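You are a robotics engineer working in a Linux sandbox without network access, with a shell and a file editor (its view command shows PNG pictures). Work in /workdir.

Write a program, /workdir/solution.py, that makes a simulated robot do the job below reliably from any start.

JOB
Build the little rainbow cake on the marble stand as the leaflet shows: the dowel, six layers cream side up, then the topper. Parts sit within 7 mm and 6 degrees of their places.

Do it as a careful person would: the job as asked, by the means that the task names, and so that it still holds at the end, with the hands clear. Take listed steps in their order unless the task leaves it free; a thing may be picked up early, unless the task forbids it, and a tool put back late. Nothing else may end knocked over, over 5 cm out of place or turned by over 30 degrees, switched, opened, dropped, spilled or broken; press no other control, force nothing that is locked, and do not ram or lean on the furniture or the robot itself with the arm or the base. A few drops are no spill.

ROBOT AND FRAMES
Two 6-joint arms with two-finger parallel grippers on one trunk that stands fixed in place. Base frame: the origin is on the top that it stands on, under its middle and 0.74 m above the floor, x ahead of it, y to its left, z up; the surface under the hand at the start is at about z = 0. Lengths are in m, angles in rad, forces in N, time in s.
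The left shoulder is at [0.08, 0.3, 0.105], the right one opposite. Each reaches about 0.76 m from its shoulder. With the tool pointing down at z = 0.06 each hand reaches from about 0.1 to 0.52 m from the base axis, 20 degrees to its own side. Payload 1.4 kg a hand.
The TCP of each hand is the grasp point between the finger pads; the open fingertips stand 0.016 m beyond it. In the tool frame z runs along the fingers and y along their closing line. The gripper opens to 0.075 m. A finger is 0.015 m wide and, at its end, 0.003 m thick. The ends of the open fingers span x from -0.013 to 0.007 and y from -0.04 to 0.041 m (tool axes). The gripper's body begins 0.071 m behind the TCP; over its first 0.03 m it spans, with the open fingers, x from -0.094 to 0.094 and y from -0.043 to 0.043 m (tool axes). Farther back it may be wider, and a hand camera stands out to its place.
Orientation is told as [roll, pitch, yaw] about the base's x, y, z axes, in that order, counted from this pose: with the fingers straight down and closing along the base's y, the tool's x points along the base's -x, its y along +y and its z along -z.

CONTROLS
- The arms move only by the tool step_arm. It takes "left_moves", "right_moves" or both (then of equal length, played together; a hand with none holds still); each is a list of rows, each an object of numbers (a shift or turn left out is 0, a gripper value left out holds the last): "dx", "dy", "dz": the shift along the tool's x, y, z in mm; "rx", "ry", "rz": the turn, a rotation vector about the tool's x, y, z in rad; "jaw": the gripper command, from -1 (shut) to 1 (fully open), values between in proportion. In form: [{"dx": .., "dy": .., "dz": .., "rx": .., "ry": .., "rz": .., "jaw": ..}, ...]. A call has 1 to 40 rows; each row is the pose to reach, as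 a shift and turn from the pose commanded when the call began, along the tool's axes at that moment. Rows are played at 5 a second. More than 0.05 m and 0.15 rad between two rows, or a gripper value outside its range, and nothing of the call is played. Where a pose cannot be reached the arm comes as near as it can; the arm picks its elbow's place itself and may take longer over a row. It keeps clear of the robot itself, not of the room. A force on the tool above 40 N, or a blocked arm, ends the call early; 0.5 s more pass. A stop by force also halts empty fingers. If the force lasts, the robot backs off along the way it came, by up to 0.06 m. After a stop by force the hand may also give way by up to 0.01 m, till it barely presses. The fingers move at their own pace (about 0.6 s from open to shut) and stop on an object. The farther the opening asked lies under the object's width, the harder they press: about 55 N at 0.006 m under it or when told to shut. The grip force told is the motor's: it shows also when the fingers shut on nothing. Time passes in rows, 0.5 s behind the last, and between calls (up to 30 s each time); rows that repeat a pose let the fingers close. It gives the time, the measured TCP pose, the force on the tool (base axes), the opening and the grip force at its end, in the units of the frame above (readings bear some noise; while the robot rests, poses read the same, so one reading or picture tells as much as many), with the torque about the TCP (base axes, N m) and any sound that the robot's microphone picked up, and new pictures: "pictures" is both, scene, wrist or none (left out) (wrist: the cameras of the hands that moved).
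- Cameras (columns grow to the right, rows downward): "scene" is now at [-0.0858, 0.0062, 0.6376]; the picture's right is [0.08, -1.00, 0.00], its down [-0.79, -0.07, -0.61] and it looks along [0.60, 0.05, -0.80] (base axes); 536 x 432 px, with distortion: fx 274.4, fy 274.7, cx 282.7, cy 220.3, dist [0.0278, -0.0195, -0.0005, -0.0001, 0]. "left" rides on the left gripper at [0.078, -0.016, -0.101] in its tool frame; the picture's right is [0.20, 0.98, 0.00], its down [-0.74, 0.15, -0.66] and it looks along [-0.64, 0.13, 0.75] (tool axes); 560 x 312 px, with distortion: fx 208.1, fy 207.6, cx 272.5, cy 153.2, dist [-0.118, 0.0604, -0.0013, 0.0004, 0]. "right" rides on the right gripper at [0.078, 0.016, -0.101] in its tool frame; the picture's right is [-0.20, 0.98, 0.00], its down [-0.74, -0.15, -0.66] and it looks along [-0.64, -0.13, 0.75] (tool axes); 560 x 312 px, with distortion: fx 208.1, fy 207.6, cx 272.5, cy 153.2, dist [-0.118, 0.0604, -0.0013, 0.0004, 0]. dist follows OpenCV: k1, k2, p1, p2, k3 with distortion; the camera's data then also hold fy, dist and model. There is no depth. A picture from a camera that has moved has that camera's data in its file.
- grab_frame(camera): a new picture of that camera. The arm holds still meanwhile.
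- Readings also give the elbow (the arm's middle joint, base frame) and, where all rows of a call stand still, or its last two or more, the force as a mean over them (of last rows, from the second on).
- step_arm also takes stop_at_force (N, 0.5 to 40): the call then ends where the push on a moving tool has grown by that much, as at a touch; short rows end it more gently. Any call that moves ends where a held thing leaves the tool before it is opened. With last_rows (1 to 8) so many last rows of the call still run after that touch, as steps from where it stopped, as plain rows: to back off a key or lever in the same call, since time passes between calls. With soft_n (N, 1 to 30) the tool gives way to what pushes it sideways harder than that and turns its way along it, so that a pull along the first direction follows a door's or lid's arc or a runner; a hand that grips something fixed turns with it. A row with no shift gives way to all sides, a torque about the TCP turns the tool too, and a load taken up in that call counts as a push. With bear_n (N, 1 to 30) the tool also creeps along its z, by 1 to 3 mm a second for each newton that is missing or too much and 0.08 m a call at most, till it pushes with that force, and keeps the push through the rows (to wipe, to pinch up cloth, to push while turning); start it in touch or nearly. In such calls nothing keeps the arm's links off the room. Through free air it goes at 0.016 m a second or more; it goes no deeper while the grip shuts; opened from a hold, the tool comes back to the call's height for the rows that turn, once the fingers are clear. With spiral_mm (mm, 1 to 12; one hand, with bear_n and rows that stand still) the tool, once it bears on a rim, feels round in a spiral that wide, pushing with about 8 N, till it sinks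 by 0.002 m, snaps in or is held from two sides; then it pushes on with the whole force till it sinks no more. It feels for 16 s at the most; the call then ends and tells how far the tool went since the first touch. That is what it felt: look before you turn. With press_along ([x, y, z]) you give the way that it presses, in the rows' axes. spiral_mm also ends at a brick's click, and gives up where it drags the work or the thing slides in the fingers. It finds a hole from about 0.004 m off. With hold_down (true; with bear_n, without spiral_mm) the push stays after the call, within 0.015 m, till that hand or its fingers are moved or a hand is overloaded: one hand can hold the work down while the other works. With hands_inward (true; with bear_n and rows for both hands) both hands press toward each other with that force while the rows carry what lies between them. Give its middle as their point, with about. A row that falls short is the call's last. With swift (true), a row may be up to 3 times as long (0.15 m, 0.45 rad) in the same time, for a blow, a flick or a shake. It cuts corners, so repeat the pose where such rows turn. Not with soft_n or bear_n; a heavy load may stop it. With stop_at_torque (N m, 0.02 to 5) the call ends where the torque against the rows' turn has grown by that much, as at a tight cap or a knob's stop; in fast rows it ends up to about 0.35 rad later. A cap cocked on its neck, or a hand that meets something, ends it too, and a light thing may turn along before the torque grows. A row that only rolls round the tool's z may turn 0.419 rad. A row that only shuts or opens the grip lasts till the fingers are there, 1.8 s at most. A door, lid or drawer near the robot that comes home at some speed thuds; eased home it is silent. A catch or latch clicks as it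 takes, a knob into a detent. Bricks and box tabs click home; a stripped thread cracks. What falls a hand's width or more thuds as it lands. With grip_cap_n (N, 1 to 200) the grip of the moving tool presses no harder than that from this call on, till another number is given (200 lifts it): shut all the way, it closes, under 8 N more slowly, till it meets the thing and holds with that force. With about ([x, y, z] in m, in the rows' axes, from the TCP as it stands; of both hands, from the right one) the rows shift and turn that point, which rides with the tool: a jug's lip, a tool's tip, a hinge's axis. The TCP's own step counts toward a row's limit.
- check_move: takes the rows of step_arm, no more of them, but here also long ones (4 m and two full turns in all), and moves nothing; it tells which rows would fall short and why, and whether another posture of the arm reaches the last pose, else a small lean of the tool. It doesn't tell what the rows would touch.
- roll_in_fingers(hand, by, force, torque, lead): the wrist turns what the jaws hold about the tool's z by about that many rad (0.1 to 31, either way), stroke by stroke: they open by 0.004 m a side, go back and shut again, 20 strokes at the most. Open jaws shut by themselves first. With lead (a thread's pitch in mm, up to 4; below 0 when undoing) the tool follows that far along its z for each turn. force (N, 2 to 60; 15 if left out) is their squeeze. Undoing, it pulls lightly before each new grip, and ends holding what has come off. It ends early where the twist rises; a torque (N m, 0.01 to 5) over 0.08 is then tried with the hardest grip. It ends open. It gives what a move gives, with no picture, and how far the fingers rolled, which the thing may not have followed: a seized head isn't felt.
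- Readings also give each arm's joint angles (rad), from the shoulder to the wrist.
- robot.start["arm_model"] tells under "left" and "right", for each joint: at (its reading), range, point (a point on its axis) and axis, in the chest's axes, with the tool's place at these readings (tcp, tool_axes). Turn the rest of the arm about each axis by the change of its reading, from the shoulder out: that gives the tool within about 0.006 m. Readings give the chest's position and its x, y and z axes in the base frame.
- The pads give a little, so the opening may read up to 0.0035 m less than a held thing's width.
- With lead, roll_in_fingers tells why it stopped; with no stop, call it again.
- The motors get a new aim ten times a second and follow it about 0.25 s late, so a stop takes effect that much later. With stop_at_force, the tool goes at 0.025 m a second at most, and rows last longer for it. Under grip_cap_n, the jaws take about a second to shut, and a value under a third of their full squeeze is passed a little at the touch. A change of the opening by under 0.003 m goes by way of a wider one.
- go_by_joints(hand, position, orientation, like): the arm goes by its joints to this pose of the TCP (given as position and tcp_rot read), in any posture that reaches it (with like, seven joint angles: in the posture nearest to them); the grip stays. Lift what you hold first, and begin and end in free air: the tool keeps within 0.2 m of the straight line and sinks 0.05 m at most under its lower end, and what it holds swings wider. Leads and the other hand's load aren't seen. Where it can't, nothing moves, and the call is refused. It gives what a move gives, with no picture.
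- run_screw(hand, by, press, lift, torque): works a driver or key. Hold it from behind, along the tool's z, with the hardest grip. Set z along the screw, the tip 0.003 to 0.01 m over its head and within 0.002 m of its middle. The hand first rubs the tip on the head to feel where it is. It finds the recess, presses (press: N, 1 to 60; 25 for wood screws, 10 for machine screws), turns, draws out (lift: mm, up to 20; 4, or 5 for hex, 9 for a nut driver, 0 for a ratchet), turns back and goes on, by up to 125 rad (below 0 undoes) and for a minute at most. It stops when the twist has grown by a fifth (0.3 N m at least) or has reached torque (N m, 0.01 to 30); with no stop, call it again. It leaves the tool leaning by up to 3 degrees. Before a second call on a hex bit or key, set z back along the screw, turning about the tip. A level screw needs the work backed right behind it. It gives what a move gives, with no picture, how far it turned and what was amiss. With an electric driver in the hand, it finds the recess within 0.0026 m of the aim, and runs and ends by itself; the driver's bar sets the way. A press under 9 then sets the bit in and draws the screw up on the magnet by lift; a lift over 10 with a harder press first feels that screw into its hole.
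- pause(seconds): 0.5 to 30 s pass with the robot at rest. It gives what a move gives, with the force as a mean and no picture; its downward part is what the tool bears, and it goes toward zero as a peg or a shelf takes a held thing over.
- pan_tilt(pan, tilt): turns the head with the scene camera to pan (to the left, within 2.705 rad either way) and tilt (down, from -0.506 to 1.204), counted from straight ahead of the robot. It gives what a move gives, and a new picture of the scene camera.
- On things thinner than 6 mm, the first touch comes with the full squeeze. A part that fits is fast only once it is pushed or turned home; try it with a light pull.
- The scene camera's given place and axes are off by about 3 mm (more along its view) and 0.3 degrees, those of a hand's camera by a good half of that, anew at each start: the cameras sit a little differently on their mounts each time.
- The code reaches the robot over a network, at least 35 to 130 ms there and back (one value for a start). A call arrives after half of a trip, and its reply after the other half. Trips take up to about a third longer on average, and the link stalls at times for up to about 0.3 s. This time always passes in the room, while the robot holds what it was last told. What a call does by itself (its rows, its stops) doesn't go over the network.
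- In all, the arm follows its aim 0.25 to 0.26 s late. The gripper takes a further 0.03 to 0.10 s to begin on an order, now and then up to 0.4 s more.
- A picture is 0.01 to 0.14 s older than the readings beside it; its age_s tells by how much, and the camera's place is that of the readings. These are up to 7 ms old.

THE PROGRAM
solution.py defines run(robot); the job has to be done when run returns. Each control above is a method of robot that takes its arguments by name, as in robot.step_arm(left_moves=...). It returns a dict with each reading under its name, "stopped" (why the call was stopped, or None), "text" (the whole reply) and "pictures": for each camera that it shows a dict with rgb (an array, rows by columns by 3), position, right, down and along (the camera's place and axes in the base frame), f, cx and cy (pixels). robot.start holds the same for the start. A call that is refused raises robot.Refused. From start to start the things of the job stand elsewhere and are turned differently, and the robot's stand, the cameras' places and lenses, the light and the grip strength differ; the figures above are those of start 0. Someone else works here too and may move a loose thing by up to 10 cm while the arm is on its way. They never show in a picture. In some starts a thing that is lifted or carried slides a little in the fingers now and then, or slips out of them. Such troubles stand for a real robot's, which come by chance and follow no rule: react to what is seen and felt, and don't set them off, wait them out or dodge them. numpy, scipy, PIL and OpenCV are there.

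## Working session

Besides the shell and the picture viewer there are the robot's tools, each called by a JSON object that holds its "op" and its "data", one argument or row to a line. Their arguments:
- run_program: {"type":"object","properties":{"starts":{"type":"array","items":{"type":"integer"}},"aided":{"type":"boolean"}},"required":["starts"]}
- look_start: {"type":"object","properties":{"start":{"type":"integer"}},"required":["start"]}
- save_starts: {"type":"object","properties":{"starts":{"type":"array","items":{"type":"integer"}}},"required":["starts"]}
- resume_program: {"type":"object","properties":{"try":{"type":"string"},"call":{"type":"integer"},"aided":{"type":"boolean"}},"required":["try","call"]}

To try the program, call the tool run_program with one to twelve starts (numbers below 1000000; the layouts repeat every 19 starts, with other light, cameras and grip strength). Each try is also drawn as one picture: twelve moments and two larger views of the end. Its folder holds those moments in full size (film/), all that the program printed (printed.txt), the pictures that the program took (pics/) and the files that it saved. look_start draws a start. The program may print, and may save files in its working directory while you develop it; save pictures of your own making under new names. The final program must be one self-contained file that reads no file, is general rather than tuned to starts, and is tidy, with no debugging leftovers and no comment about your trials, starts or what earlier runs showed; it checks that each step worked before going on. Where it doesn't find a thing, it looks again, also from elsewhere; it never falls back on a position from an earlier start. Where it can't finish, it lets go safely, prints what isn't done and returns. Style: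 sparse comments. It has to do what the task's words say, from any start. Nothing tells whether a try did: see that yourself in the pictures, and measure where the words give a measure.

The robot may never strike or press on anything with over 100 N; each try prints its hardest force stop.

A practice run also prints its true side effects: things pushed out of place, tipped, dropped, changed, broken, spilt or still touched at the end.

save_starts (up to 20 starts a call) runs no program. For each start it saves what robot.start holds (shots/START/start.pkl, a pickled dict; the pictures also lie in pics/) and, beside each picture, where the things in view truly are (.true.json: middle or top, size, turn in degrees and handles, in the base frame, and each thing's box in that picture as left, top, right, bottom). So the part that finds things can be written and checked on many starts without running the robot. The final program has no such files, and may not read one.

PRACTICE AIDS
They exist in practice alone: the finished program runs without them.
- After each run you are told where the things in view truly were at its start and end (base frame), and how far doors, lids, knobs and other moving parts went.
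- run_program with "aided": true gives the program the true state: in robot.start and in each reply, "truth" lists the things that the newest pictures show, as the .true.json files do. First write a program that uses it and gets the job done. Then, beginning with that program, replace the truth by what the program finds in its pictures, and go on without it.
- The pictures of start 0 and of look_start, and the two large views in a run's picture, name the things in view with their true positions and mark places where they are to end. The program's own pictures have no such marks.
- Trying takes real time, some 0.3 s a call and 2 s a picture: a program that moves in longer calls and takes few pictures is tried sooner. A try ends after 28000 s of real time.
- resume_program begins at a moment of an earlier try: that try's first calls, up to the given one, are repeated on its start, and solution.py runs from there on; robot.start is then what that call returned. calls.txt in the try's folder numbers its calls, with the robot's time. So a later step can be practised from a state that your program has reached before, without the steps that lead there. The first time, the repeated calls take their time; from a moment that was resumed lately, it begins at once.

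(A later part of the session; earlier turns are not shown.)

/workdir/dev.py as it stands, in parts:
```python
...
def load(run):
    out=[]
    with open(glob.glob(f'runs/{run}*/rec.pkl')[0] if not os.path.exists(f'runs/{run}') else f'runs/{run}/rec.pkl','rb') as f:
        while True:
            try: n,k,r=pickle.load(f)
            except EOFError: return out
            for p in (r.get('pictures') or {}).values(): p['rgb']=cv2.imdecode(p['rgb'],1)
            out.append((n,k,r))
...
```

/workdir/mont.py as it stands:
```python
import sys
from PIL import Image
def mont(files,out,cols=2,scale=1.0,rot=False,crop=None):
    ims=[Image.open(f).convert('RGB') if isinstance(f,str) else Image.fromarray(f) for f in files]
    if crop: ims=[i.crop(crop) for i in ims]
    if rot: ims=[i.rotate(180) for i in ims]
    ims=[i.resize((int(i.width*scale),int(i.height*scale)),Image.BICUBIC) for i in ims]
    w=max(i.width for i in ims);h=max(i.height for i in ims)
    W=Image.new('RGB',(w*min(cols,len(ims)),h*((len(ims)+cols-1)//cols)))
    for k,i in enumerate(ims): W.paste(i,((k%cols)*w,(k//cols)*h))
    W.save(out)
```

```bash
cd /workdir && cat src/kin.py src/render.py; cat dev.py; cat lg.sh; cat pv.py; cat ed.py
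```

```text
import itertools

import cv2
import numpy as np
from scipy import ndimage
from scipy.optimize import least_squares
from scipy.spatial import cKDTree
from scipy.spatial.transform import Rotation

AHEAD, LEFT, UP = np.eye(3)
TOOL_DOWN = np.diag([-1.0, 1.0, -1.0])
MOVING = [0, 1, 3, 4, 5, 6]


def norm(v):
    return np.sqrt(np.einsum("...i,...i", v, v))


def unit(v):
    return v / norm(v)[..., None]


def along(axis, amount):
    return np.asarray(amount, float)[..., None] * axis


def rot(v):
    v = np.asarray(v, float)
    angle = norm(v)[..., None, None] + 1e-12
    K = v[..., [[0, 2, 1], [2, 0, 0], [1, 0, 0]]] * [[0, -1, 1], [1, 0, -1], [-1, 1, 0]] / angle
    return np.eye(3) + np.sin(angle) * K + (1 - np.cos(angle)) * K @ K


def turn(axis, angle):
    return rot(along(axis, angle))


def rotvec(R):
    return Rotation.from_matrix(R).as_rotvec()


def swing(a, b):
    """The shortest turn that takes direction a to b."""
    axis = np.cross(a, b) + 1e-12 * AHEAD
    return turn(unit(axis), np.arctan2(norm(axis), a @ b))


def angle_about(axis, a, b):
    flat = (a * b).sum(-1) - (a * axis).sum(-1) * (b * axis).sum(-1)
    return np.arctan2((np.cross(a, b) * axis).sum(-1), flat)


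def times(R, v):
    return np.einsum("...ij,...j->...i", R, v)


def pose(R=np.eye(3), p=(0, 0, 0)):
    T = np.zeros(np.broadcast_shapes(R.shape[:-2], np.shape(p)[:-1]) + (4, 4))
    T[..., :3, :3], T[..., :3, 3], T[..., 3, 3] = R, p, 1
    return T


def inv(T):
    back = np.swapaxes(T[..., :3, :3], -1, -2)
    return pose(back, -times(back, T[..., :3, 3]))


def apply(T, points):
    """Points moved by a pose, or by each of a stack of poses."""
    if T.ndim == 2 or np.ndim(points) == 1:
        return times(T[..., :3, :3], points) + T[..., :3, 3]
    return points @ np.swapaxes(T[..., :3, :3], -1, -2) + T[..., None, :3, 3]


def shifted(T, d):
    return pose(T[..., :3, :3], T[..., :3, 3] + d)


def circle(n, whole=2 * np.pi):
    return np.arange(n) * whole / n


def ring(radius, z, n):
    a = circle(n)
    return np.stack([radius * np.cos(a), radius * np.sin(a), np.full(n, z)], 1)


def grid(*values):
    return np.array(list(itertools.product(*values))).T


def tool_axes(heading, lean):
    """Fingers down, their tips swung out by lean toward the heading."""
    return turn(UP, heading) @ turn(-LEFT, lean) @ TOOL_DOWN


class Chain:
    """A turning foot, three parallel hinges and two wrist axes that cross."""

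    def __init__(self, model, chest):
        self.at = np.array(model["at"])[MOVING]
        self.low, self.high = np.array(model["range"])[MOVING].T
        self.points = apply(chest, np.array(model["point"])[MOVING])
        self.axes = unit(np.array(model["axis"])[MOVING] @ chest[:3, :3].T)
        self.tool = chest @ pose(rot(rotvec(np.array(model["tool_axes"]).T)), model["tcp"])
        self.foot = self.points[0]
        self.points[4] += self.axes[4] * ((self.points[5] - self.points[4]) @ self.axes[4])

    def frames(self, q):
        turns = turn(self.axes, q - self.at)
        steps = pose(turns, self.points - times(turns, self.points))
        for i in range(1, 6):
            steps[..., i, :, :] = steps[..., i - 1, :, :] @ steps[..., i, :, :]
        R = steps[..., :3, :3]
        return steps[..., 5, :, :] @ self.tool, times(R, self.points) + steps[..., :3, 3], times(R, self.axes)

    def fk(self, q):
        return self.frames(q)[0]

    def jacobian(self, q):
        T, points, axes = self.frames(q)
        return T, np.vstack([np.cross(axes, T[:3, 3] - points).T, axes.T])

    def bearing(self, p):
        return angle_about(UP, AHEAD, p - self.foot)

    def ik(self, goal):
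        """Joint angles for the goal, limits aside; NaN where it is too far."""
        _, shoulder, elbow, wrist, cross, _ = self.points
        spin, hinge, _, _, side, roll = self.axes
        moved = goal @ inv(self.tool)
        heading = angle_about(spin, cross - self.foot, apply(moved, cross) - self.foot)
        moved = pose(turn(spin, -heading), self.foot) @ shifted(moved, -self.foot)
        new_roll = moved[..., :3, :3] @ roll
        new_side = unit(np.cross(hinge, new_roll)) * np.sign(np.cross(hinge, roll) @ side)
        pitch = angle_about(hinge, side, new_side)
        span = apply(moved, cross) - turn(hinge, pitch) @ (cross - wrist) - shoulder
        upper, fore = elbow - shoulder, wrist - elbow
        cosine = (norm(span) ** 2 - upper @ upper - fore @ fore) / (2 * norm(upper) * norm(fore))
        bend = np.arccos(np.where(np.abs(cosine) < 1, cosine, np.nan)) - angle_about(hinge, upper, fore)
        lift = angle_about(hinge, upper + turn(hinge, bend) @ fore, span)
        return self.at + np.stack([heading, lift, bend, pitch - lift - bend,
                                   angle_about(new_side, turn(hinge, pitch) @ roll, new_roll),
                                   angle_about(new_roll, new_side, moved[..., :3, :3] @ side)], -1)


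class Balls:
    """Balls of one size, squashed along z."""

    def __init__(self, centres, radius, half_height, paint):
        self.scale = np.array([1 / radius, 1 / radius, 1 / half_height])
        self.centres, self.paint = np.array(centres) * self.scale, paint

    def hits(self, o, d):
        o, d = o * self.scale, d * self.scale
        length = np.sqrt(np.einsum("ij,ij->i", d, d))
        to = self.centres - o
        b = (d / length[:, None]) @ to.T
        gap = b * b - ((to * to).sum(1) - 1)
        i = np.flatnonzero((gap > 0).any(1))
        t = np.where(gap[i] > 0, b[i] - np.sqrt(np.abs(gap[i])), np.inf)
        nearest, t = t.argmin(1), t.min(1) / length[i]
        yield i, t, unit((d[i] * t[:, None] - to[nearest]) * self.scale), self.paint


class Lathe:
    """A profile of (radius, z) points turned about z, run from the bottom outward and up."""

    def __init__(self, profile, paints, frame=np.eye(4), cut=None):
        self.profile, self.paints, self.frame, self.cut = profile, paints, frame, cut

    def hits(self, o, d):
        R = self.frame[:3, :3]
        o, d = (o - self.frame[:3, 3]) @ R, d @ R
        dd, od, oo = d[:, 0] ** 2 + d[:, 1] ** 2, d[:, :2] @ o[:2], o[:2] @ o[:2]
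        near = np.flatnonzero(od * od > dd * (oo - max(r for r, _ in self.profile) ** 2))
        d, dd, od = d[near], dd[near], od[near]
        dz = np.where(np.abs(d[:, 2]) < 1e-9, 1e-9, d[:, 2])
        for (r0, z0), (r1, z1), paint in zip(self.profile, self.profile[1:], self.paints):
            if z0 == z1:
                t = (z0 - o[2]) / dz
                r2 = oo + t * (2 * od + t * dd)
                ok = (r2 >= min(r0, r1) ** 2) & (r2 <= max(r0, r1) ** 2) & (dz * (r1 - r0) > 0)
            else:
                slope = (r1 - r0) / (z1 - z0)
                r = r0 + slope * (o[2] - z0)
                a, b = dd - (slope * dz) ** 2 + 1e-12, od - r * slope * dz
                gap = b * b - a * (oo - r * r)
                t = (-b - np.sign(z1 - z0) * np.sqrt(np.abs(gap))) / a
                z = o[2] + t * dz
                ok = (gap > 0) & (z >= min(z0, z1)) & (z <= max(z0, z1))
            if self.cut is not None:
                ok &= o[1] + t * d[:, 1] > self.cut
            i = np.flatnonzero(ok & (t > 0))
            normal = np.empty((len(i), 3))
            normal[:, :2] = unit(o[:2] + d[i, :2] * t[i, None] + 1e-12) * (z1 - z0)
            normal[:, 2] = r0 - r1
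            yield near[i], t[i], normal / np.hypot(z1 - z0, r1 - r0) @ R.T, paint


class Shape:
    def __init__(self, parts, rings):
        self.parts = parts
        self.hull = np.vstack([ring(r, z, 16) for r, z in rings])

    def cast(self, o, d):
        depth, normal, paint = np.full(len(d), np.inf), np.zeros((len(d), 3)), np.full(len(d), -1)
        for part in self.parts:
            for i, t, n, k in part.hits(o, d):
                front = t < depth[i]
                i = i[front]
                depth[i], normal[i], paint[i] = t[front], n[front], k
        return depth, normal, paint


def spread(values, known):
    """Fill the unknown pixels from the nearest known ones."""
    known = known.astype(np.float32)[..., None]
    both = np.concatenate([values * known, known], -1).astype(np.float32)
    both = blur(both, 1.2) + 1e-2 * blur(both, 3.0) + 1e-6 * both.mean((0, 1)) + 1e-12
    return both[..., :-1] / both[..., -1:]


class Patch:
    """The part of a picture round a thing, compared with a drawing of its shape."""

    def __init__(self, view, shape, T, stride, hidden):
        self.view, self.shape, self.stride = view, shape, stride
        local = apply(inv(view.T) @ T, shape.hull)
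        uv = view.pixels(local)
        self.low = np.maximum(np.floor(uv.min(0) - 7 * stride), 0).astype(int)
        high = np.minimum(uv.max(0) + 8 * stride, [view.w, view.h])
        self.size = w, h = tuple(int(n) for n in (high - self.low) // stride)
        self.usable = min(w, h) > 8 and local[:, 2].min() > 0.01
        if not self.usable:
            return
        window = np.s_[self.low[1]:self.low[1] + h * stride, self.low[0]:self.low[0] + w * stride]
        self.rgb = blur(self.shrink(view.rgb[window]), 0.6)
        self.free = self.shrink((view.robot | hidden)[window].astype(np.float32)) < 0.3
        n = 3 if w * h < 3000 else 2
        grid = np.stack(np.meshgrid(np.arange(w * n), np.arange(h * n)), -1)
        grid = grid + np.random.default_rng(0).random(grid.shape)
        self.rays = view.rays(grid * stride / n - 0.5 + self.low)

    def shrink(self, image):
        return cv2.resize(image, self.size, interpolation=cv2.INTER_AREA)

    def compare(self, T):
        """Normal equations for a shift and turn of T, the share of contrast explained, the colours."""
        view, fine = self.view, self.rays.shape[:2]
        C = inv(T) @ view.T
        depth, normal, paint = self.shape.cast(C[:3, 3], self.rays.reshape(-1, 3) @ C[:3, :3].T)
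        hit = paint >= 0
        cover = self.shrink(hit.reshape(fine).astype(np.float32))
        alpha = blur(cover, 1.0)
        use = self.free & (blur(cover, 1.4) > 0.03)
        if (use & (cover > 0.5)).sum() < 12:
            return None
        back = spread(self.rgb, self.free & (alpha < 0.02)) * (1 - alpha[..., None])
        light = np.c_[np.ones(len(hit)), normal].astype(np.float32).reshape(fine + (4,))
        paints = np.flatnonzero(np.bincount(paint[hit]))
        masks = [(paint == k).reshape(fine + (1,)) for k in paints]
        basis = np.concatenate([blur(self.shrink(light * m), 1.0) for m in masks], -1)
        A, y = basis[use].astype(float), (self.rgb - back)[use]
        ridge = np.diag(np.tile([1e-2, 0.3, 0.3, 0.3], len(paints)))
        weight = np.ones(len(A))
        for _ in range(2):
            tint = np.linalg.solve((A.T * weight) @ A + ridge, (A.T * weight) @ y)
            error = np.linalg.norm(y - A @ tint, axis=1)
            weight = 1 / (1 + (error / (3 * np.median(error) + 8)) ** 2)
        drawn = (basis @ tint.astype(np.float32) + back).astype(np.float32)
        gv, gu = (g[use] for g in np.gradient(drawn, axis=(0, 1)))
        far = self.shrink(np.where(hit, depth, 0).reshape(fine).astype(np.float32))
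        far = blur(far, 1.4)[use] / blur(cover, 1.4)[use]
        local = unit(self.shrink(self.rays)[use]) * far[:, None]
        lever = apply(view.T, local) - T[:3, 3]
        moves = np.stack([np.broadcast_to(e, lever.shape) for e in np.eye(3)] + [np.cross(e, lever) for e in np.eye(3)])
        flow = (view.pixels(local + 1e-5 * moves @ view.T[:3, :3]) - view.pixels(local)) / (1e-5 * self.stride)
        J = -(flow[..., :1] * gu + flow[..., 1:] * gv)
        J = np.concatenate([J, cv2.Laplacian(drawn, -1)[use][None]])
        J = J - A @ (np.linalg.solve((A.T * weight) @ A + ridge, A.T * weight) @ J)
        miss = y - A @ tint
        noise = 8 * ((weight * error ** 2).sum() / (3 * weight.sum()) + 1)
        Jw = (J * weight[:, None]).reshape(7, -1) / noise
        H, g = Jw @ J.reshape(7, -1).T, Jw @ miss.ravel()
        H[6, 6] += 10
        H, g = H[:6, :6] - np.outer(H[:6, 6], H[6, :6]) / H[6, 6], g[:6] - H[:6, 6] * g[6] / H[6, 6]
        sv, su = (s[use] for s in np.gradient(self.rgb, axis=(0, 1)))
        match = (su * gu + sv * gv).sum() / np.sqrt((su ** 2 + sv ** 2).sum() * (gu ** 2 + gv ** 2).sum() + 1e-9)
        colours = {}
        for j, k in enumerate(paints):
            share = A[:, 4 * j]
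            if share.sum() > 1:
                colours[k] = A[:, 4 * j:4 * j + 4].sum(0) @ tint[4 * j:4 * j + 4] / share.sum()
        return H, g, match, colours


class Fit:
    def __init__(self, T, match=0.0, colours=None):
        self.T, self.match, self.colours = T, match, colours or {}
        self.p, self.axis = T[:3, 3], T[:3, 2]


def best_of(fits, least=-np.inf):
    return max((found for found in fits if found.match > least), key=lambda found: found.match, default=None)


def fit(view, shape, T, strides, loose, hidden=False, locked=(0, 0, 0)):
    """Move a shape till its drawing matches the picture; loose says how far it may shift and turn, but not about locked."""
    first, result = T, Fit(T)
    prior = np.diag(np.r_[np.ones(3) / loose[0], np.ones(3) / loose[1]] ** 2)
    prior[3:, 3:] += 1e6 * np.outer(locked, locked)
    for stride in strides:
        patch = Patch(view, shape, T, stride, hidden)
        for _ in range(7):
            terms = patch.usable and patch.compare(T)
            if not terms:
                break
            H, g, match, colours = terms
            gone = np.r_[T[:3, 3] - first[:3, 3], rotvec(T[:3, :3] @ first[:3, :3].T)]
            step = np.linalg.solve(H + prior, g - prior @ gone)
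            after = apply(pose(rot(step[3:]) @ T[:3, :3], T[:3, 3] + step[:3]), shape.hull)
            moved = np.abs(view.project(after) - view.project(apply(T, shape.hull))).max() / stride
            step *= min(1.0, 3.0 / (moved + 1e-9))
            T = pose(rot(step[3:]) @ T[:3, :3], T[:3, 3] + step[:3])
            result = Fit(T, match, colours)
            if moved < (0.08 if stride == strides[-1] else 0.2):
                break
    return result


def edge_tensor(image, faint):
    """Strength and doubled direction of the edges, the strength levelled off above faint."""
    gv, gu = np.gradient(image, axis=(0, 1))
    uu, vv, uv = (blur((a * b).sum(-1), 0.5) for a, b in ((gu, gu), (gv, gv), (gu, gv)))
    return np.stack([uu + vv, uu - vv, 2 * uv]) / (uu + vv + faint ** 2)


def seek(view, shape, T, reach, hidden=False, count=3):
    """Poses across the line of sight, best first, where the shape's edges lie on the picture's."""
    hull = apply(inv(view.T) @ T, shape.hull)
    middle, uv = hull.mean(0), view.pixels(hull)
    pad = int(1.2 * reach * view.f[0] / max(middle[2], 0.08)) + 1
    low = np.maximum(uv.min(0) - 4, -pad).astype(int)
    high = np.minimum(uv.max(0) + 5, [view.w + pad, view.h + pad]).astype(int)
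    if min(high - low) < 9 or hull[:, 2].min() < 0.01:
        return []
    rays = view.rays(np.stack(np.meshgrid(*map(np.arange, low, high)), -1))
    C = inv(T) @ view.T
    _, normal, paint = shape.cast(C[:3, 3], rays.reshape(-1, 3) @ C[:3, :3].T)
    drawing = np.c_[0.3 * normal, paint[:, None] == np.unique(paint)].reshape(rays.shape[:2] + (-1,))
    drawn = edge_tensor(blur(drawing.astype(np.float32), 0.9), 0.15)[1:]
    free = ~(view.robot | hidden)
    shown = np.vstack([edge_tensor(np.log(blur(view.rgb, 0.6) + 25), 0.04)[1:] * free, [free]]).astype(np.float32)
    shown = np.pad(shown, ((0, 0), (2 * pad,) * 2, (2 * pad,) * 2))[:, low[1] + pad:high[1] + 3 * pad, low[0] + pad:high[0] + 3 * pad]
    score = sum(cv2.matchTemplate(a, b, cv2.TM_CCORR) for a, b in zip(shown, [*drawn, -0.25 * (drawn ** 2).sum(0)]))
    peaks = np.argwhere(score == ndimage.maximum_filter(score, 7))
    peaks = peaks[np.argsort(-score[tuple(peaks.T)])[:count]]
    moved = view.rays(view.pixels(middle) + peaks[:, ::-1] - pad) * norm(middle) - middle
    return [Fit(shifted(T, view.T[:3, :3] @ d), match=score[tuple(peak)] / ((drawn ** 2).sum() + 1)) for d, peak in zip(moved, peaks)]
import os; os.environ["OMP_NUM_THREADS"]=os.environ["OPENBLAS_NUM_THREADS"]="1"; import cv2; cv2.setNumThreads(1)
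import pickle,glob,json,sys,time,os
from mont import mont
for f in ['kin','cam']+[x for x in ['render','find','topper','arm','room','parts','plan','job'] if os.path.exists(f'src/{x}.py')]: exec(compile(open(f'src/{f}.py').read(),f'src/{f}.py','exec'))
np.set_printoptions(precision=4,suppress=True,linewidth=200)
def crop(v,p,r=0.05,size=300,img=None):
    uv=v.project(np.array(p)); k=r*v.f[0]/np.linalg.norm(v.T[:3,3]-p); s=size/(2*k)
    M=np.array([[-s,0,size/2+s*uv[0]],[0,-s,size/2+s*uv[1]]]) if v.w==560 else np.array([[s,0,size/2-s*uv[0]],[0,s,size/2-s*uv[1]]])
    return cv2.warpAffine(np.clip(v.rgb if img is None else img,0,255).astype(np.uint8),M,(size,size),flags=cv2.INTER_CUBIC)
def shot(s):
    d=pickle.load(open(f'shots/{s}/start.pkl','rb')); T={}
    for c in ['scene','left','right']:
        for t in json.load(open(f'shots/{s}/pics/000_{c}.true.json'))['things']: T[t['name']]=t
    return d,T
def mm(x): return (np.asarray(x)*1000).round().astype(int).tolist()
def load(run):
    out=[]
    with open(glob.glob(f'runs/{run}*/rec.pkl')[0] if not os.path.exists(f'runs/{run}') else f'runs/{run}/rec.pkl','rb') as f:
        while True:
            try: n,k,r=pickle.load(f)
            except EOFError: return out
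            for p in (r.get('pictures') or {}).values(): p['rgb']=cv2.imdecode(p['rgb'],1)
            out.append((n,k,r))
class Replay:
    """Feeds recorded replies back, in order."""
    class Refused(Exception): pass
    class End(BaseException): pass
    def __init__(s,run,upto=10**9):
        s.R=load(run); s.start=s.R[0][2]; s.n=0; s.truth={t['name']:t for t in s.start.get('truth') or []}; s.upto=upto; s.t=0
        globals()['_REC']=s
    def __getattr__(s,name):
        def call(**k):
            if s.n+1>=len(s.R) or s.n>=s.upto or s.R[s.n+1][0]!=name: raise s.End(f'{s.n} {name}')
            s.n+=1; r=s.R[s.n][2]; s.t=r.get('t',s.t)
            for t in r.get('truth') or []: s.truth[t['name']]=t
            if 'refused' in r: raise s.Refused(r['refused'])
            return r
        return call
def log(*a): print('[%d]'%_REC.n,*a)
def truth(part):
    t = _REC.truth.get({'dowel': 'cake dowel', 'topper': 'rainbow topper'}.get(part.name, part.name + ' sponge layer'))
    return ('TRUE', [round(x * 1000) for x in t['centre']], t.get('tilt'), t.get('yaw')) if t else ''
def mm(x): return (np.asarray(x, float) * 1000).round(1).tolist()
def outline(v,shape,T,r=0.07,size=380,at=None,col=(255,0,0)):
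    p=apply(T,shape.hull).mean(0) if at is None else at
    im=crop(v,p,r,size); uv=v.project(p); s=size/(2*r*v.f[0]/np.linalg.norm(v.T[:3,3]-p))*(-1 if v.w==560 else 1)
    g=np.stack(np.meshgrid(np.arange(size),np.arange(size)),-1); C=inv(T)@v.T
    d,n,k=shape.cast(C[:3,3],v.rays((g-size/2)/s+uv).reshape(-1,3)@C[:3,:3].T)
    m=(k>=0).reshape(size,size).astype(np.uint8); e=(m-cv2.erode(m,np.ones((3,3))))>0
    e&=((g.sum(-1)//4)%2==0); im[e]=col
    return im
class _REC: n=0; truth={}
COL=np.array([[235,235,235],[190,190,190],[120,80,40],[120,40,160],[30,70,200],[30,150,50],[230,210,20],[240,130,20],[210,30,30]],np.uint8)
def drawing(v,shape,T,r=0.05,size=200):
    p=apply(T,TOPPER_MIDDLE)
    im=crop(v,p,r,size); uv=v.project(p); s=size/(2*r*v.f[0]/np.linalg.norm(v.T[:3,3]-p))*(-1 if v.w==560 else 1)
    g=np.stack(np.meshgrid(np.arange(size),np.arange(size)),-1); C=inv(T)@v.T
    d,n,k=shape.cast(C[:3,3],v.rays((g-size/2)/s+uv).reshape(-1,3)@C[:3,:3].T); k=k.reshape(size,size)
    b=im.copy(); b[k>=0]=COL[k[k>=0]]
    return np.hstack([im,b])
def checkpoint(b): pass
def trouble_hook(b): pass
def state(run,k=-1):
    import types
    m=sys.modules['sol']=types.ModuleType('sol'); m.__dict__.update(globals())
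    f=sorted(glob.glob(f'runs/{run}*/state_*.pkl'),key=lambda f:float(f.split('state_')[1][:-4]))[k]
    return pickle.load(open(f,'rb'))[0]
def views_of(run,k=0,st=None):
    b=state(st or run,k); R=load(run); out={}
    for n,(name,kw,r) in enumerate(R):
        if 'left_position' in r:
            for a in b.arms: a.aim=None; a.read(r)
        if name=='grab_frame':
            a=b.arms[kw['camera']=='right']; out[n]=a.view(r['pictures'][a.side])
    return b,out
#!/bin/bash
sed 's/np\.[a-z]*[0-9]*//g; s/array//g; s/, /,/g' runs/$1*/log.txt | cut -c1-${2:-210}
from dev import *
run=sys.argv[1]; R=load(run); ims=[]
for n in sys.argv[2:]:
    r=R[int(n)][2]; p=list(r['pictures'].values())[0]['rgb']; im=np.ascontiguousarray(p[::-1,::-1] if p.shape[1]==560 else p)
    cv2.putText(im,n,(5,18),0,.6,(255,255,0),2); ims.append(im)
mont(ims,'v/a.png',2 if len(ims)<5 else 3,1.6 if len(ims)<5 else 1.15)
def sub(f,a,b,n=1):
    s=open(f).read(); assert s.count(a)>=1,(f,a); open(f,'w').write(s.replace(a,b) if n==0 else s.replace(a,b,n))
def cut(f,start,end=None,new=''):
    s=open(f).read(); i=s.index(start); j=s.index(end,i+1) if end else len(s)
    open(f,'w').write(s[:i]+new+s[j:]); return s[i:j]
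```

{"op": "run_program", "data": {
  "starts": [21,23],
  "aided": true
}}

```text
start 21: the program ran to its end; ended at 92 s after 38 calls; force stops 0; side effects: none; picture: runs/016_start21/film.png
truly, at the start (base frame, m): marble cake stand middle [0.341, 0.02, 0.025], turned -90.0 degrees; cake dowel middle [0.451, -0.15, 0.074], turned -90.0 degrees; purple sponge layer middle [0.256, 0.298, 0.017], turned 61.0 degrees; blue sponge layer middle [0.516, -0.016, 0.013], turned 122.0 degrees; green sponge layer middle [0.192, 0.098, 0.016], turned 162.0 degrees; yellow sponge layer middle [0.587, -0.161, 0.008], turned 108.0 degrees; orange sponge layer middle [0.195, 0.006, 0.016], turned 170.0 degrees; red sponge layer middle [0.342, 0.183, 0.017], turned -134.0 degrees; rainbow topper middle [0.391, -0.15, 0.039], turned -131.0 degrees; pink sponge layer middle [0.351, -0.25, 0.016], turned -90.0 degrees; dowel rest middle [0.451, -0.18, 0.023], turned -90.0 degrees; brown sponge layer middle [0.256, -0.25, 0.016], turned -90.0 degrees; rainbow cake leaflet middle [0.616, 0.26, 0.133], turned -90.0 degrees; tea towel middle [0.284, 0.496, 0.021], its own corners [[0.403, 0.516, 0.001], [0.276, 0.57, 0.001], [0.216, 0.429, 0.001], [0.245, 0.386, 0.0]], 22% lying open; grey backdrop board middle [0.341, 0.02, 0.004], turned -90.0 degrees
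truly, at the end (base frame, m): marble cake stand middle [0.341, 0.02, 0.025], turned -90.0 degrees; cake dowel middle [0.412, -0.438, 0.06], turned -121.0 degrees; purple sponge layer middle [0.256, 0.298, 0.017], turned 61.0 degrees; blue sponge layer middle [0.516, -0.016, 0.013], turned 122.0 degrees; green sponge layer middle [0.192, 0.098, 0.016], turned 162.0 degrees; yellow sponge layer middle [0.587, -0.161, 0.008], turned 108.0 degrees; orange sponge layer middle [0.195, 0.006, 0.016], turned 170.0 degrees; red sponge layer middle [0.342, 0.183, 0.017], turned -134.0 degrees; rainbow topper middle [0.397, -0.168, 0.031], turned -129.0 degrees; tea towel middle [0.284, 0.497, 0.021], its own corners [[0.403, 0.516, 0.001], [0.276, 0.571, 0.001], [0.216, 0.428, 0.001], [0.245, 0.386, 0.0]], 22% lying open; pink sponge layer middle [0.351, -0.25, 0.016], turned -90.0 degrees; brown sponge layer middle [0.256, -0.25, 0.016], turned -90.0 degrees; dowel rest middle [0.451, -0.18, 0.023], turned -90.0 degrees; rainbow cake leaflet middle [0.616, 0.26, 0.133], turned -90.0 degrees; grey backdrop board middle [0.341, 0.02, 0.004], turned -90.0 degrees
dowel: the right hand does not see its place
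dowel: it is not between the fingers
t):
  File "solution.py", line 1923, in run
    else: _run(Recorder(robot))
          ~~~~^^^^^^^^^^^^^^^^^
  File "solution.py", line 1886, in run
    Baker(robot).build()
    ~~~~~~~~~~~~~~~~~~^^
  File "solution.py", line 1874, in build
    if not self.add(part):
           ~~~~~~~~^^^^^^
  File "solution.py", line 1865, in add
    trouble_hook(self)
    ~~~~~~~~~~~~^^^^^^
  File "solution.py", line 1948, in trouble_hook
    if _TROUBLES[0] >= _MAXT: raise RuntimeError('too many troubles')
                              ^^^^^^^^^^^^^^^^^^^^^^^^^^^^^^^^^^^^^^^
RuntimeError: too many troubles

start 23: the program ran to its end; ended at 214 s after 136 calls; force stops 0; side effects: cake dowel is still touched; picture: runs/016_start23/film.png
truly, at the start (base frame, m): marble cake stand middle [0.361, -0.033, 0.025], turned -105.0 degrees; cake dowel middle [0.451, -0.2, 0.074], turned -90.0 degrees; purple sponge layer middle [0.432, 0.207, 0.017], turned -88.0 degrees; blue sponge layer middle [0.196, -0.053, 0.016], turned 61.0 degrees; green sponge layer middle [0.245, 0.106, 0.017], turned -14.0 degrees; yellow sponge layer middle [0.191, -0.222, 0.016], turned -99.0 degrees; orange sponge layer middle [0.245, 0.232, 0.017], turned 65.0 degrees; red sponge layer middle [0.448, 0.129, 0.017], turned 17.0 degrees; rainbow topper middle [0.529, -0.177, 0.023], turned 176.0 degrees; pink sponge layer middle [0.351, -0.3, 0.016], turned -90.0 degrees; dowel rest middle [0.451, -0.23, 0.023], turned -90.0 degrees; brown sponge layer middle [0.256, -0.3, 0.016], turned -90.0 degrees; tea towel middle [0.285, 0.447, 0.021], its own corners [[0.403, 0.466, 0.001], [0.276, 0.52, 0.001], [0.217, 0.379, 0.001], [0.245, 0.336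, 0.0]], 22% lying open; rainbow cake leaflet middle [0.623, 0.192, 0.133], turned -89.0 degrees; grey backdrop board middle [0.341, -0.03, 0.004], turned -90.0 degrees
truly, at the end (base frame, m): marble cake stand middle [0.361, -0.033, 0.025], turned -105.0 degrees; cake dowel middle [0.362, -0.032, 0.109], turned -62.0 degrees; purple sponge layer middle [0.432, 0.207, 0.017], turned -88.0 degrees; blue sponge layer middle [0.196, -0.053, 0.016], turned 61.0 degrees; green sponge layer middle [0.245, 0.106, 0.017], turned -14.0 degrees; yellow sponge layer middle [0.191, -0.222, 0.016], turned -99.0 degrees; orange sponge layer middle [0.245, 0.232, 0.017], turned 65.0 degrees; red sponge layer middle [0.448, 0.129, 0.017], turned 17.0 degrees; rainbow topper middle [0.529, -0.177, 0.023], turned 176.0 degrees; grey backdrop board middle [0.341, -0.03, 0.004], turned -90.0 degrees; dowel rest middle [0.451, -0.23, 0.023], turned -90.0 degrees; rainbow cake leaflet middle [0.623, 0.192, 0.133], turned -89.0 degrees; pink sponge layer middle [0.351, -0.3, 0.016], turned -90.0 degrees; brown sponge layer middle [0.256, -0.3, 0.016], turned -90.0 degrees; tea towel middle [0.284, 0.447, 0.021], its own corners [[0.403, 0.466, 0.001], [0.276, 0.52, 0.001], [0.217, 0.379, 0.001], [0.245, 0.336, 0.0]], 22% lying open
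dowel: it will not go in
dowel: it will not go in
t):
  File "solution.py", line 1923, in run
    else: _run(Recorder(robot))
          ~~~~^^^^^^^^^^^^^^^^^
  File "solution.py", line 1886, in run
    Baker(robot).build()
    ~~~~~~~~~~~~~~~~~~^^
  File "solution.py", line 1874, in build
    if not self.add(part):
           ~~~~~~~~^^^^^^
  File "solution.py", line 1865, in add
    trouble_hook(self)
    ~~~~~~~~~~~~^^^^^^
  File "solution.py", line 1948, in trouble_hook
    if _TROUBLES[0] >= _MAXT: raise RuntimeError('too many troubles')
                              ^^^^^^^^^^^^^^^^^^^^^^^^^^^^^^^^^^^^^^^
RuntimeError: too many troubles
```

```bash
cd /workdir && ./lg.sh 016_start21 230 | head -60; echo ------; ./lg.sh 016_start23 230 | head -90
```

```text
[3 4s] stock ([347.5,10.0,4.0],(0.43)) (([0.5275,0.2575,0.002 ]),(1.8058728)) (([0.345 ,0.0175,0.042 ]),(0.3342139))
[3 4s] new place of orange [196.5,2.9,8.1]
[3 4s] new place of red [345.8,181.1,8.1]
[3 4s] new place of yellow [594.1,-166.5,0.1]
[3 4s] new place of purple [260.3,297.9,8.3]
[3 4s] new place of brown [258.5,-255.0,8.4]
[3 4s] new place of green [193.7,96.5,8.2]
[3 4s] new place of blue [520.9,-19.9,5.1]
[3 4s] new place of pink [352.9,-254.7,8.1]
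[3 4s] search dowel ([457.5,-155.0,14.0],[0.0,0.0,1000.0]) ('TRUE',[451,-150,74],0,-90.0)
[3 4s] topper guess [406.8,-158.7,-6.0] 255
[3 4s] search topper ([395.4,-155.0,8.0],[0.0,0.0,1000.0]) ('TRUE',[391,-150,39],0,-131.0)
[12 20s] choose dowel right 0.01 lean 0.58 width 10.0 q [0.3821 0.208  1.7861 0.5173 1.6205 0.0908]
[14 31s] spot ([446.7,-157.9,14.0],[-1.7,9.9,1000.0],(0.76)) was [457.5,-155.0,14.0] ('TRUE',[451,-150,74],0,-90.0)
[14 31s] choose dowel right -0.69 lean 0.58 width 10.0 q [0.3897 0.1703 1.8288 0.5174 1.6269 0.0946]
[16 39s] at grasp [446.0,-152.4,15.2] [-0.5,4.0,1000.0] 1.23 off [0.1,0.1,0.2] lag [-0.9,-2.4,-4.7,1.4,0.0,0.3]
[17 40s] opening 8.5
[18 42s] seat cost 0.0 layover inf
[18 42s] viewpoint left 738 [-0.6,0.24,0.36,0.5,0.05] room 37.0 cos -0.5
[21 47s]    right held [346.3,14.6,89.4] [0.9,-12.1,999.9] 0.38 mouth [340.0,21.1,42.0] [0.0,0.0,1000.0] 0.96
[22 47s]    left held [347.4,10.1,89.4] [0.9,-12.1,999.9] 0.57 mouth [334.2,38.8,47.8] [0.0,-0.0,1000.0] 0.94
[22 47s]    resid -2.1
[22 47s] offset [8.2,-4.6,47.2] miss [7.3,-5.6] axis [-1.0,-11.7] mouth [338.1,19.2,45.7] ('TRUE',[349,14,147],1,-58.0) 
[24 53s]    right held [339.7,18.8,56.2] [-0.3,-1.7,1000.0] 0.24 mouth [338.5,18.6,45.1] [-0.0,-0.1,1000.0] 0.94
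[25 53s]    left held [335.8,39.1,58.8] [-4.2,-2.5,1000.0] 0.33 mouth [313.8,64.8,34.6] [0.1,0.1,1000.0] 0.86
[25 53s]    resid -37.1
[25 53s] offset [17.5,13.6,42.7] miss [17.8,14.0] axis [-2.0,-4.2] mouth [322.2,5.2,67.1] ('TRUE',[342,20,111],0,-58.0) 
[27 59s] TROUBLE dowel the right hand does not see its place
[27 59s] CHECKPOINT
[30 69s] stock ([347.5,10.0,4.0],(0.44)) (([0.5275,0.2575,0.002 ]),(1.7847408)) (([0.345 ,0.0175,0.042 ]),(0.33340138))
[30 69s] seat cost inf layover 2.11
[30 69s] lay down at [360.0,-420.0,0.0] [-0.0,-0.0,1000.0]
[32 78s] lowered [36.8,-14.9,48.8] beyond 5.0
[34 82s] choose dowel right 0.01 lean 0.58 width 10.0 q [-0.4078 -0.2387  2.1888  0.3567  1.4867 -0.1245]
[36 85s] spot ([399.9,-438.1,49.6],[-184.5,82.2,979.4],(0.41)) was [400.6,-436.5,49.6] ('TRUE',[412,-438,60],0,-121.0)
[36 85s] choose dowel right -0.69 lean 0.58 width 10.0 q [-0.4107 -0.2386  2.1886  0.3571  1.4881 -0.1288]
[38 92s] TROUBLE dowel it is not between the fingers
[38 92s] CHECKPOINT
[38 92s] Traceback (most recent call last):
  File "solution.py",line 1858,in add
    self.pick(part,planner)
    ~~~~~~~~~^^^^^^^^^^^^^^^
  File "solution.py",line 1674,in pick
    raise Trouble("it is not between the fingers")
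sol.Trouble: it is not between the fingers

During handling of the above exception,another exception occurred:

Traceback (most recent call last):
  File "solution.py",line 1923,in run
    else: _run(Recorder(robot))
          ~~~~^^^^^^^^^^^^^^^^^
  File "solution.py",line 1886,in run
    Baker(robot).build()
    ~~~~~~~~~~~~~~~~~~^^
  File "solution.py",line 1874,in build
    if not self.add(part):
           ~~~~~~~~^^^^^^
  File "solution.py",line 1865,in add
    trouble_hook(self)
------
[3 4s] stock ([337.5,-40.0,4.0],(0.4)) (([0.53  ,0.1975,0.002 ]),(1.5908471)) (([ 0.365,-0.03 , 0.042]),(0.31714317))
[3 4s] new place of orange [244.5,237.7,8.3]
[3 4s] new place of yellow [191.7,-223.1,8.2]
[3 4s] new place of blue [195.7,-53.3,8.3]
[3 4s] new place of red [453.8,134.4,8.2]
[3 4s] new place of green [247.3,109.7,8.4]
[3 4s] new place of purple [436.6,214.4,8.4]
[3 4s] new place of brown [259.7,-302.4,8.6]
[3 4s] new place of pink [354.9,-303.9,8.2]
[3 4s] search dowel ([462.5,-202.5,14.0],[0.0,0.0,1000.0]) ('TRUE',[451,-200,74],0,-90.0)
[3 4s] topper guess [530.9,-151.4,12.8] 191
[3 4s] search topper ([543.2,-154.9,0.8],[-120.6,-684.1,719.3]) ('TRUE',[529,-177,23],44,176.0)
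[12 20s] choose dowel right 0.01 lean 0.58 width 10.0 q [ 0.2375  0.1853  1.8363  0.552   1.5358 -0.0566]
[14 32s] spot ([459.1,-202.3,14.0],[-0.6,4.0,1000.0],(0.81)) was [462.5,-202.5,14.0] ('TRUE',[451,-200,74],0,-90.0)
[14 32s] choose dowel right -0.69 lean 0.58 width 10.0 q [ 0.2415  0.1692  1.8567  0.5428  1.5387 -0.0541]
[16 40s] at grasp [458.0,-200.9,12.8] [0.0,-0.0,1000.0] 1.19 off [0.8,-0.1,0.0] lag [-1.1,-1.2,-6.0,3.0,2.1,2.0]
[17 41s] opening 8.4
[18 44s] seat cost 0.0 layover inf
[18 44s] viewpoint left 769 [-0.4,0.24,0.24,0.5,0.3] room 40.2 cos -0.24
[21 48s]    right held [363.6,-30.1,71.3] [21.8,-7.5,999.7] 0.17 mouth [366.7,-31.2,42.8] [0.0,0.0,1000.0] 0.96
[22 48s]    left held [360.7,-29.3,70.5] [29.3,-4.8,999.6] 0.23 mouth [366.8,-35.7,45.3] [-0.0,-0.0,1000.0] 0.95
[22 48s]    resid -0.5
[22 48s] offset [-3.9,0.6,30.3] miss [-5.8,-1.1] axis [21.9,0.1] mouth [367.5,-30.7,41.8] ('TRUE',[358,-32,131],1,-63.0) 
[24 53s]    right held [368.8,-30.9,50.8] [2.1,-1.2,1000.0] 0.17 mouth [367.7,-31.0,42.8] [-0.1,0.1,1000.0] 0.97
[25 53s]    left held [368.3,-35.5,53.3] [5.8,0.2,1000.0] 0.36 mouth [367.2,-36.3,45.3] [-0.1,-0.0,1000.0] 0.97
[25 53s]    resid -0.0
[25 53s] offset [1.3,0.2,7.9] miss [0.5,-0.5] axis [3.2,1.1] mouth [367.5,-31.1,43.0] ('TRUE',[362,-32,109],1,-62.0) 
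[26 56s] sunk to 11.6 lag [-0.5,16.3,-1.5,2.8,5.2,3.8]
[27 56s]    in line left (1.4,-65.9,-11.6,(0.32))
[28 56s]    in line right None
[31 62s]    right held [368.9,-29.8,51.7] [-0.7,0.3,1000.0] 0.16 mouth [367.3,-31.0,43.5] [0.0,0.1,1000.0] 0.97
[32 62s]    left held [368.9,-35.1,53.4] [1.2,1.0,1000.0] 0.34 mouth [367.7,-36.9,45.3] [-0.1,-0.1,1000.0] 0.96
[32 62s]    resid 0.3
[32 62s] offset [1.4,1.1,8.0] miss [0.6,0.4] axis [0.5,0.4] mouth [367.5,-30.9,43.2] ('TRUE',[362,-31,110],1,-62.0) 
[33 65s] sunk to 2.2 lag [-1.5,37.7,3.7,-6.2,-1.6,-1.6]
[36 71s]    right held [367.9,-30.4,52.7] [6.0,-6.4,1000.0] 0.19 mouth [367.0,-30.8,43.2] [0.0,0.0,1000.0] 0.96
[37 71s]    left held [369.1,-36.4,54.8] [9.8,-5.0,999.9] 0.33 mouth [367.9,-37.0,45.0] [-0.1,-0.0,1000.0] 0.96
[37 71s]    resid -0.4
[37 71s] offset [1.2,0.6,9.8] miss [0.2,-0.3] axis [5.9,-2.5] mouth [366.7,-31.0,43.5] ('TRUE',[362,-32,111],1,-62.0) 
[38 73s] sunk to 10.9 lag [-1.2,19.4,-4.9,3.4,2.2,-1.3]
[39 73s]    in line left (1.4,-62.9,-10.8,(0.34))
[40 73s]    in line right None
[43 80s]    right held [368.8,-31.2,52.3] [0.3,-2.4,1000.0] 0.16 mouth [367.2,-31.8,43.9] [-0.1,0.1,1000.0] 0.97
[44 80s]    left held [369.3,-36.5,53.4] [7.8,0.5,1000.0] 0.3 mouth [367.6,-37.5,44.7] [-0.1,-0.0,1000.0] 0.97
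[44 80s]    resid -0.3
[44 80s] offset [1.8,0.7,8.5] miss [1.0,-0.0] axis [3.0,0.9] mouth [366.9,-32.0,44.2] ('TRUE',[362,-32,110],1,-62.0) 
[45 82s] sunk to 11.9 lag [-0.2,14.3,-2.9,3.3,3.5,1.5]
[46 82s]    in line left (1.3,-68.3,-11.9,(0.34))
[47 82s]    in line right None
[50 88s]    right held [367.9,-31.7,53.1] [1.8,1.0,1000.0] 0.17 mouth [366.6,-32.0,44.2] [-0.1,0.1,1000.0] 0.97
[51 88s]    left held [369.6,-37.0,53.6] [-1.9,-0.4,1000.0] 0.3 mouth [368.5,-37.9,44.5] [-0.0,-0.0,1000.0] 0.96
[51 88s]    resid -0.1
[51 88s] offset [1.4,0.4,8.9] miss [0.5,-0.4] axis [0.6,-1.6] mouth [366.6,-32.0,44.3] ('TRUE',[362,-32,110],1,-62.0) 
[52 91s] sunk to 11.5 lag [-1.1,17.2,-4.9,5.9,4.3,0.5]
[53 91s]    in line left (1.4,-54.9,-11.4,(0.33))
[54 91s]    in line right None
[57 97s]    right held [367.6,-32.1,53.9] [2.1,-2.7,1000.0] 0.17 mouth [367.0,-32.4,44.3] [-0.0,0.1,1000.0] 0.96
[58 97s]    left held [369.9,-37.2,54.1] [2.1,-2.7,1000.0] 0.27 mouth [368.9,-38.8,44.5] [0.0,0.0,1000.0] 0.96
[58 97s]    resid -0.5
[58 97s] offset [1.3,0.8,9.4] miss [0.3,0.0] axis [1.5,-2.0] mouth [366.3,-32.9,45.1] ('TRUE',[362,-32,111],1,-62.0) 
[59 100s] sunk to 11.1 lag [-1.4,18.6,-3.6,3.1,1.3,-1.2]
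[60 100s]    in line left (1.3,-50.9,-11.1,(0.31))
[61 100s]    in line right None
[64 106s]    right held [366.7,-32.0,54.1] [-2.4,-1.5,1000.0] 0.16 mouth [365.1,-31.8,45.2] [-0.1,0.1,1000.0] 0.95
[65 106s]    left held [370.8,-38.9,53.4] [-4.3,-2.2,1000.0] 0.31 mouth [369.5,-40.3,44.2] [0.1,0.0,1000.0] 0.97
[65 106s]    resid -0.0
[65 106s] offset [1.8,-0.1,8.8] miss [0.9,-0.9] axis [-3.4,-1.8] mouth [365.0,-31.9,45.4] ('TRUE',[362,-33,110],1,-62.0) 
[66 108s] sunk to 10.7 lag [-0.7,20.0,-9.2,8.3,4.1,0.0]
[67 108s]    in line left (1.8,-63.4,-10.6,(0.29))
[68 108s]    in line right None
[71 114s]    right held [366.4,-31.1,54.9] [-4.1,2.6,1000.0] 0.17 mouth [365.3,-31.7,45.4] [-0.1,0.1,1000.0] 0.96
[72 114s]    left held [371.6,-39.3,53.8] [-11.6,-0.2,999.9] 0.3 mouth [369.4,-40.9,44.0] [0.0,0.0,1000.0] 0.97
[72 114s]    resid -1.2
[72 114s] offset [2.3,1.4,9.8] miss [1.4,0.6] axis [-6.6,-1.1] mouth [364.1,-32.6,46.9] ('TRUE',[362,-31,110],1,-62.0) 
[73 117s] sunk to 0.1 lag [0.3,46.8,-3.0,-0.5,-1.2,1.3]
[75 123s] TROUBLE dowel it will not go in
[75 123s] CHECKPOINT
[79 132s] stock ([337.5,-40.0,4.0],(0.41)) (([0.53  ,0.1975,0.002 ]),(1.5934308)) (([ 0.365,-0.03 , 0.042]),(0.3180857))
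[79 132s] seat cost 0.0 layover inf
[79 132s] viewpoint left 769 [-0.2,0.24,0.24,0.5,0.3] room 39.6 cos -0.03
[82 143s]    right held [354.0,-37.1,75.6] [30.8,12.4,999.4] 0.15 mouth [365.8,-31.3,42.9] [0.0,0.1,1000.0] 0.96
[83 143s]    left held [356.7,-34.0,74.6] [23.7,8.6,999.7] 0.31 mouth [365.8,-32.7,45.3] [0.0,-0.0,1000.0] 0.96
[83 143s]    resid 4.8
[83 143s] offset [-8.1,-3.4,20.7] miss [-9.6,-4.8] axis [25.5,11.8] mouth [362.1,-33.6,47.8] ('TRUE',[353,-35,129],2,-63.0) 
[85 148s]    right held [363.2,-33.6,56.5] [2.3,0.1,1000.0] 0.16 mouth [364.3,-34.5,47.7] [-0.0,0.1,1000.0] 0.95
[86 148s]    left held [364.4,-32.1,54.2] [16.1,8.3,999.8] 0.38 mouth [365.1,-32.2,45.6] [-0.0,-0.0,1000.0] 0.97
[86 148s]    resid 0.1
[86 148s] offset [-1.1,0.8,8.8] miss [-2.0,0.1] axis [10.1,3.0] mouth [364.3,-34.4,47.6] ('TRUE',[359,-32,116],1,-63.0) 
[88 153s]    right held [366.0,-34.0,57.2] [-6.6,4.2,1000.0] 0.16 mouth [364.4,-34.4,47.1] [0.0,0.1,1000.0] 0.96
[89 153s]    left held [367.4,-31.3,55.7] [-10.0,2.1,999.9] 0.43 mouth [364.9,-31.8,45.6] [-0.1,-0.0,1000.0] 0.96
```

View /workdir/runs/016_start21/film.png

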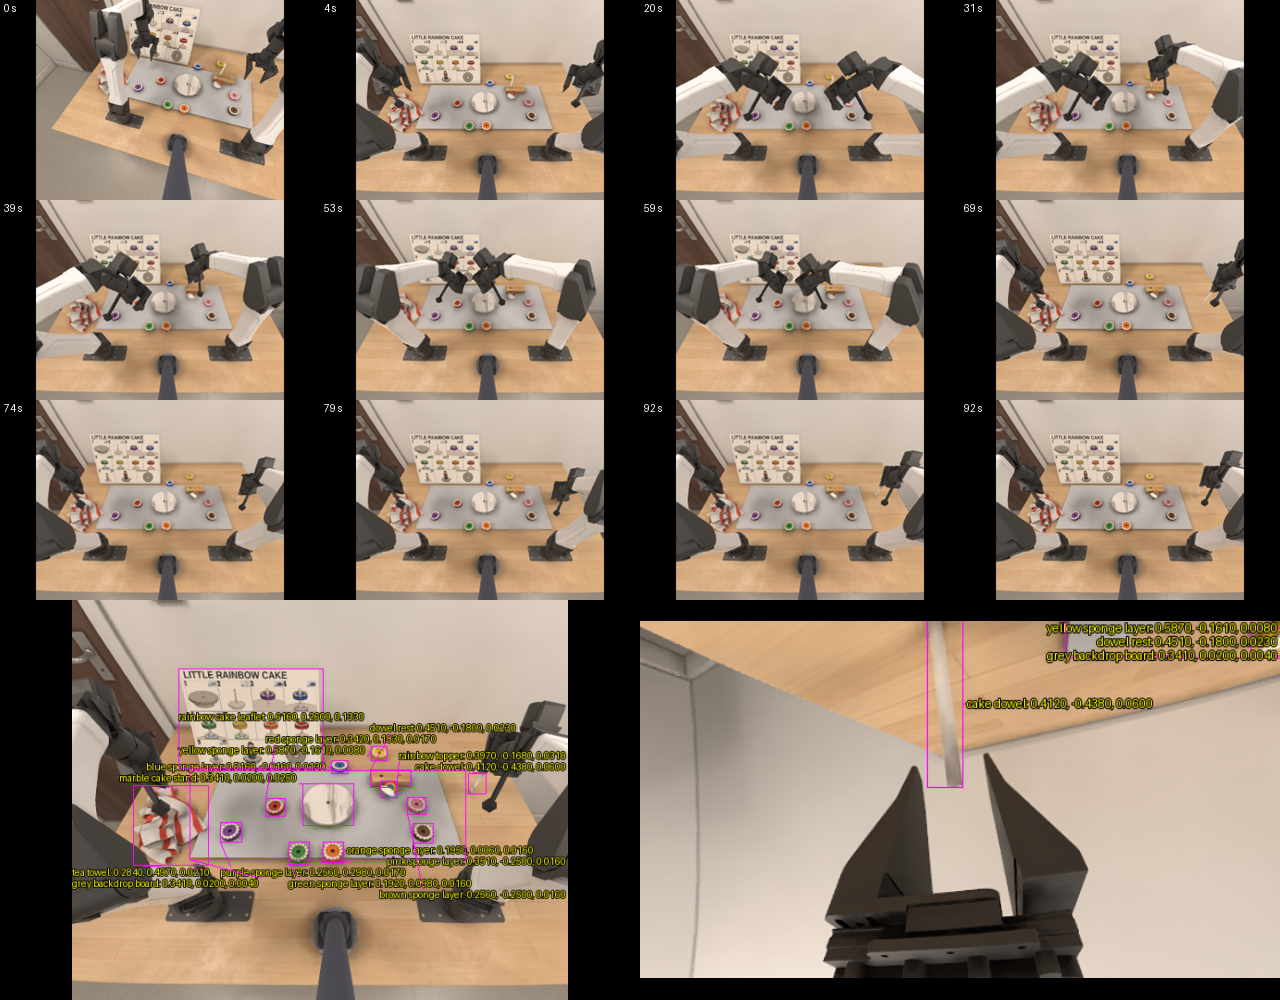

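```bash
cd /workdir && python3 pv.py 016_start21 14 16 22 25 24 27 && cat > tt.py <<'E'
from dev import *
R=load(sys.argv[1]); key=sys.argv[2]; last=None
for n,(name,k,r) in enumerate(R):
    for t in r.get('truth') or []:
        if key in t['name']:
            cur=([round(x*1000) for x in t['centre']],t.get('tilt'),t.get('yaw'))
            if cur!=last: print(n,name,r.get('t'),cur)
            last=cur
E
python3 tt.py 016_start21 topper
```

```text
0 start 0.0 ([391, -150, 39], 0, -131.0)
29 step_arm 67.5 ([397, -168, 31], 44, -129.0)
```

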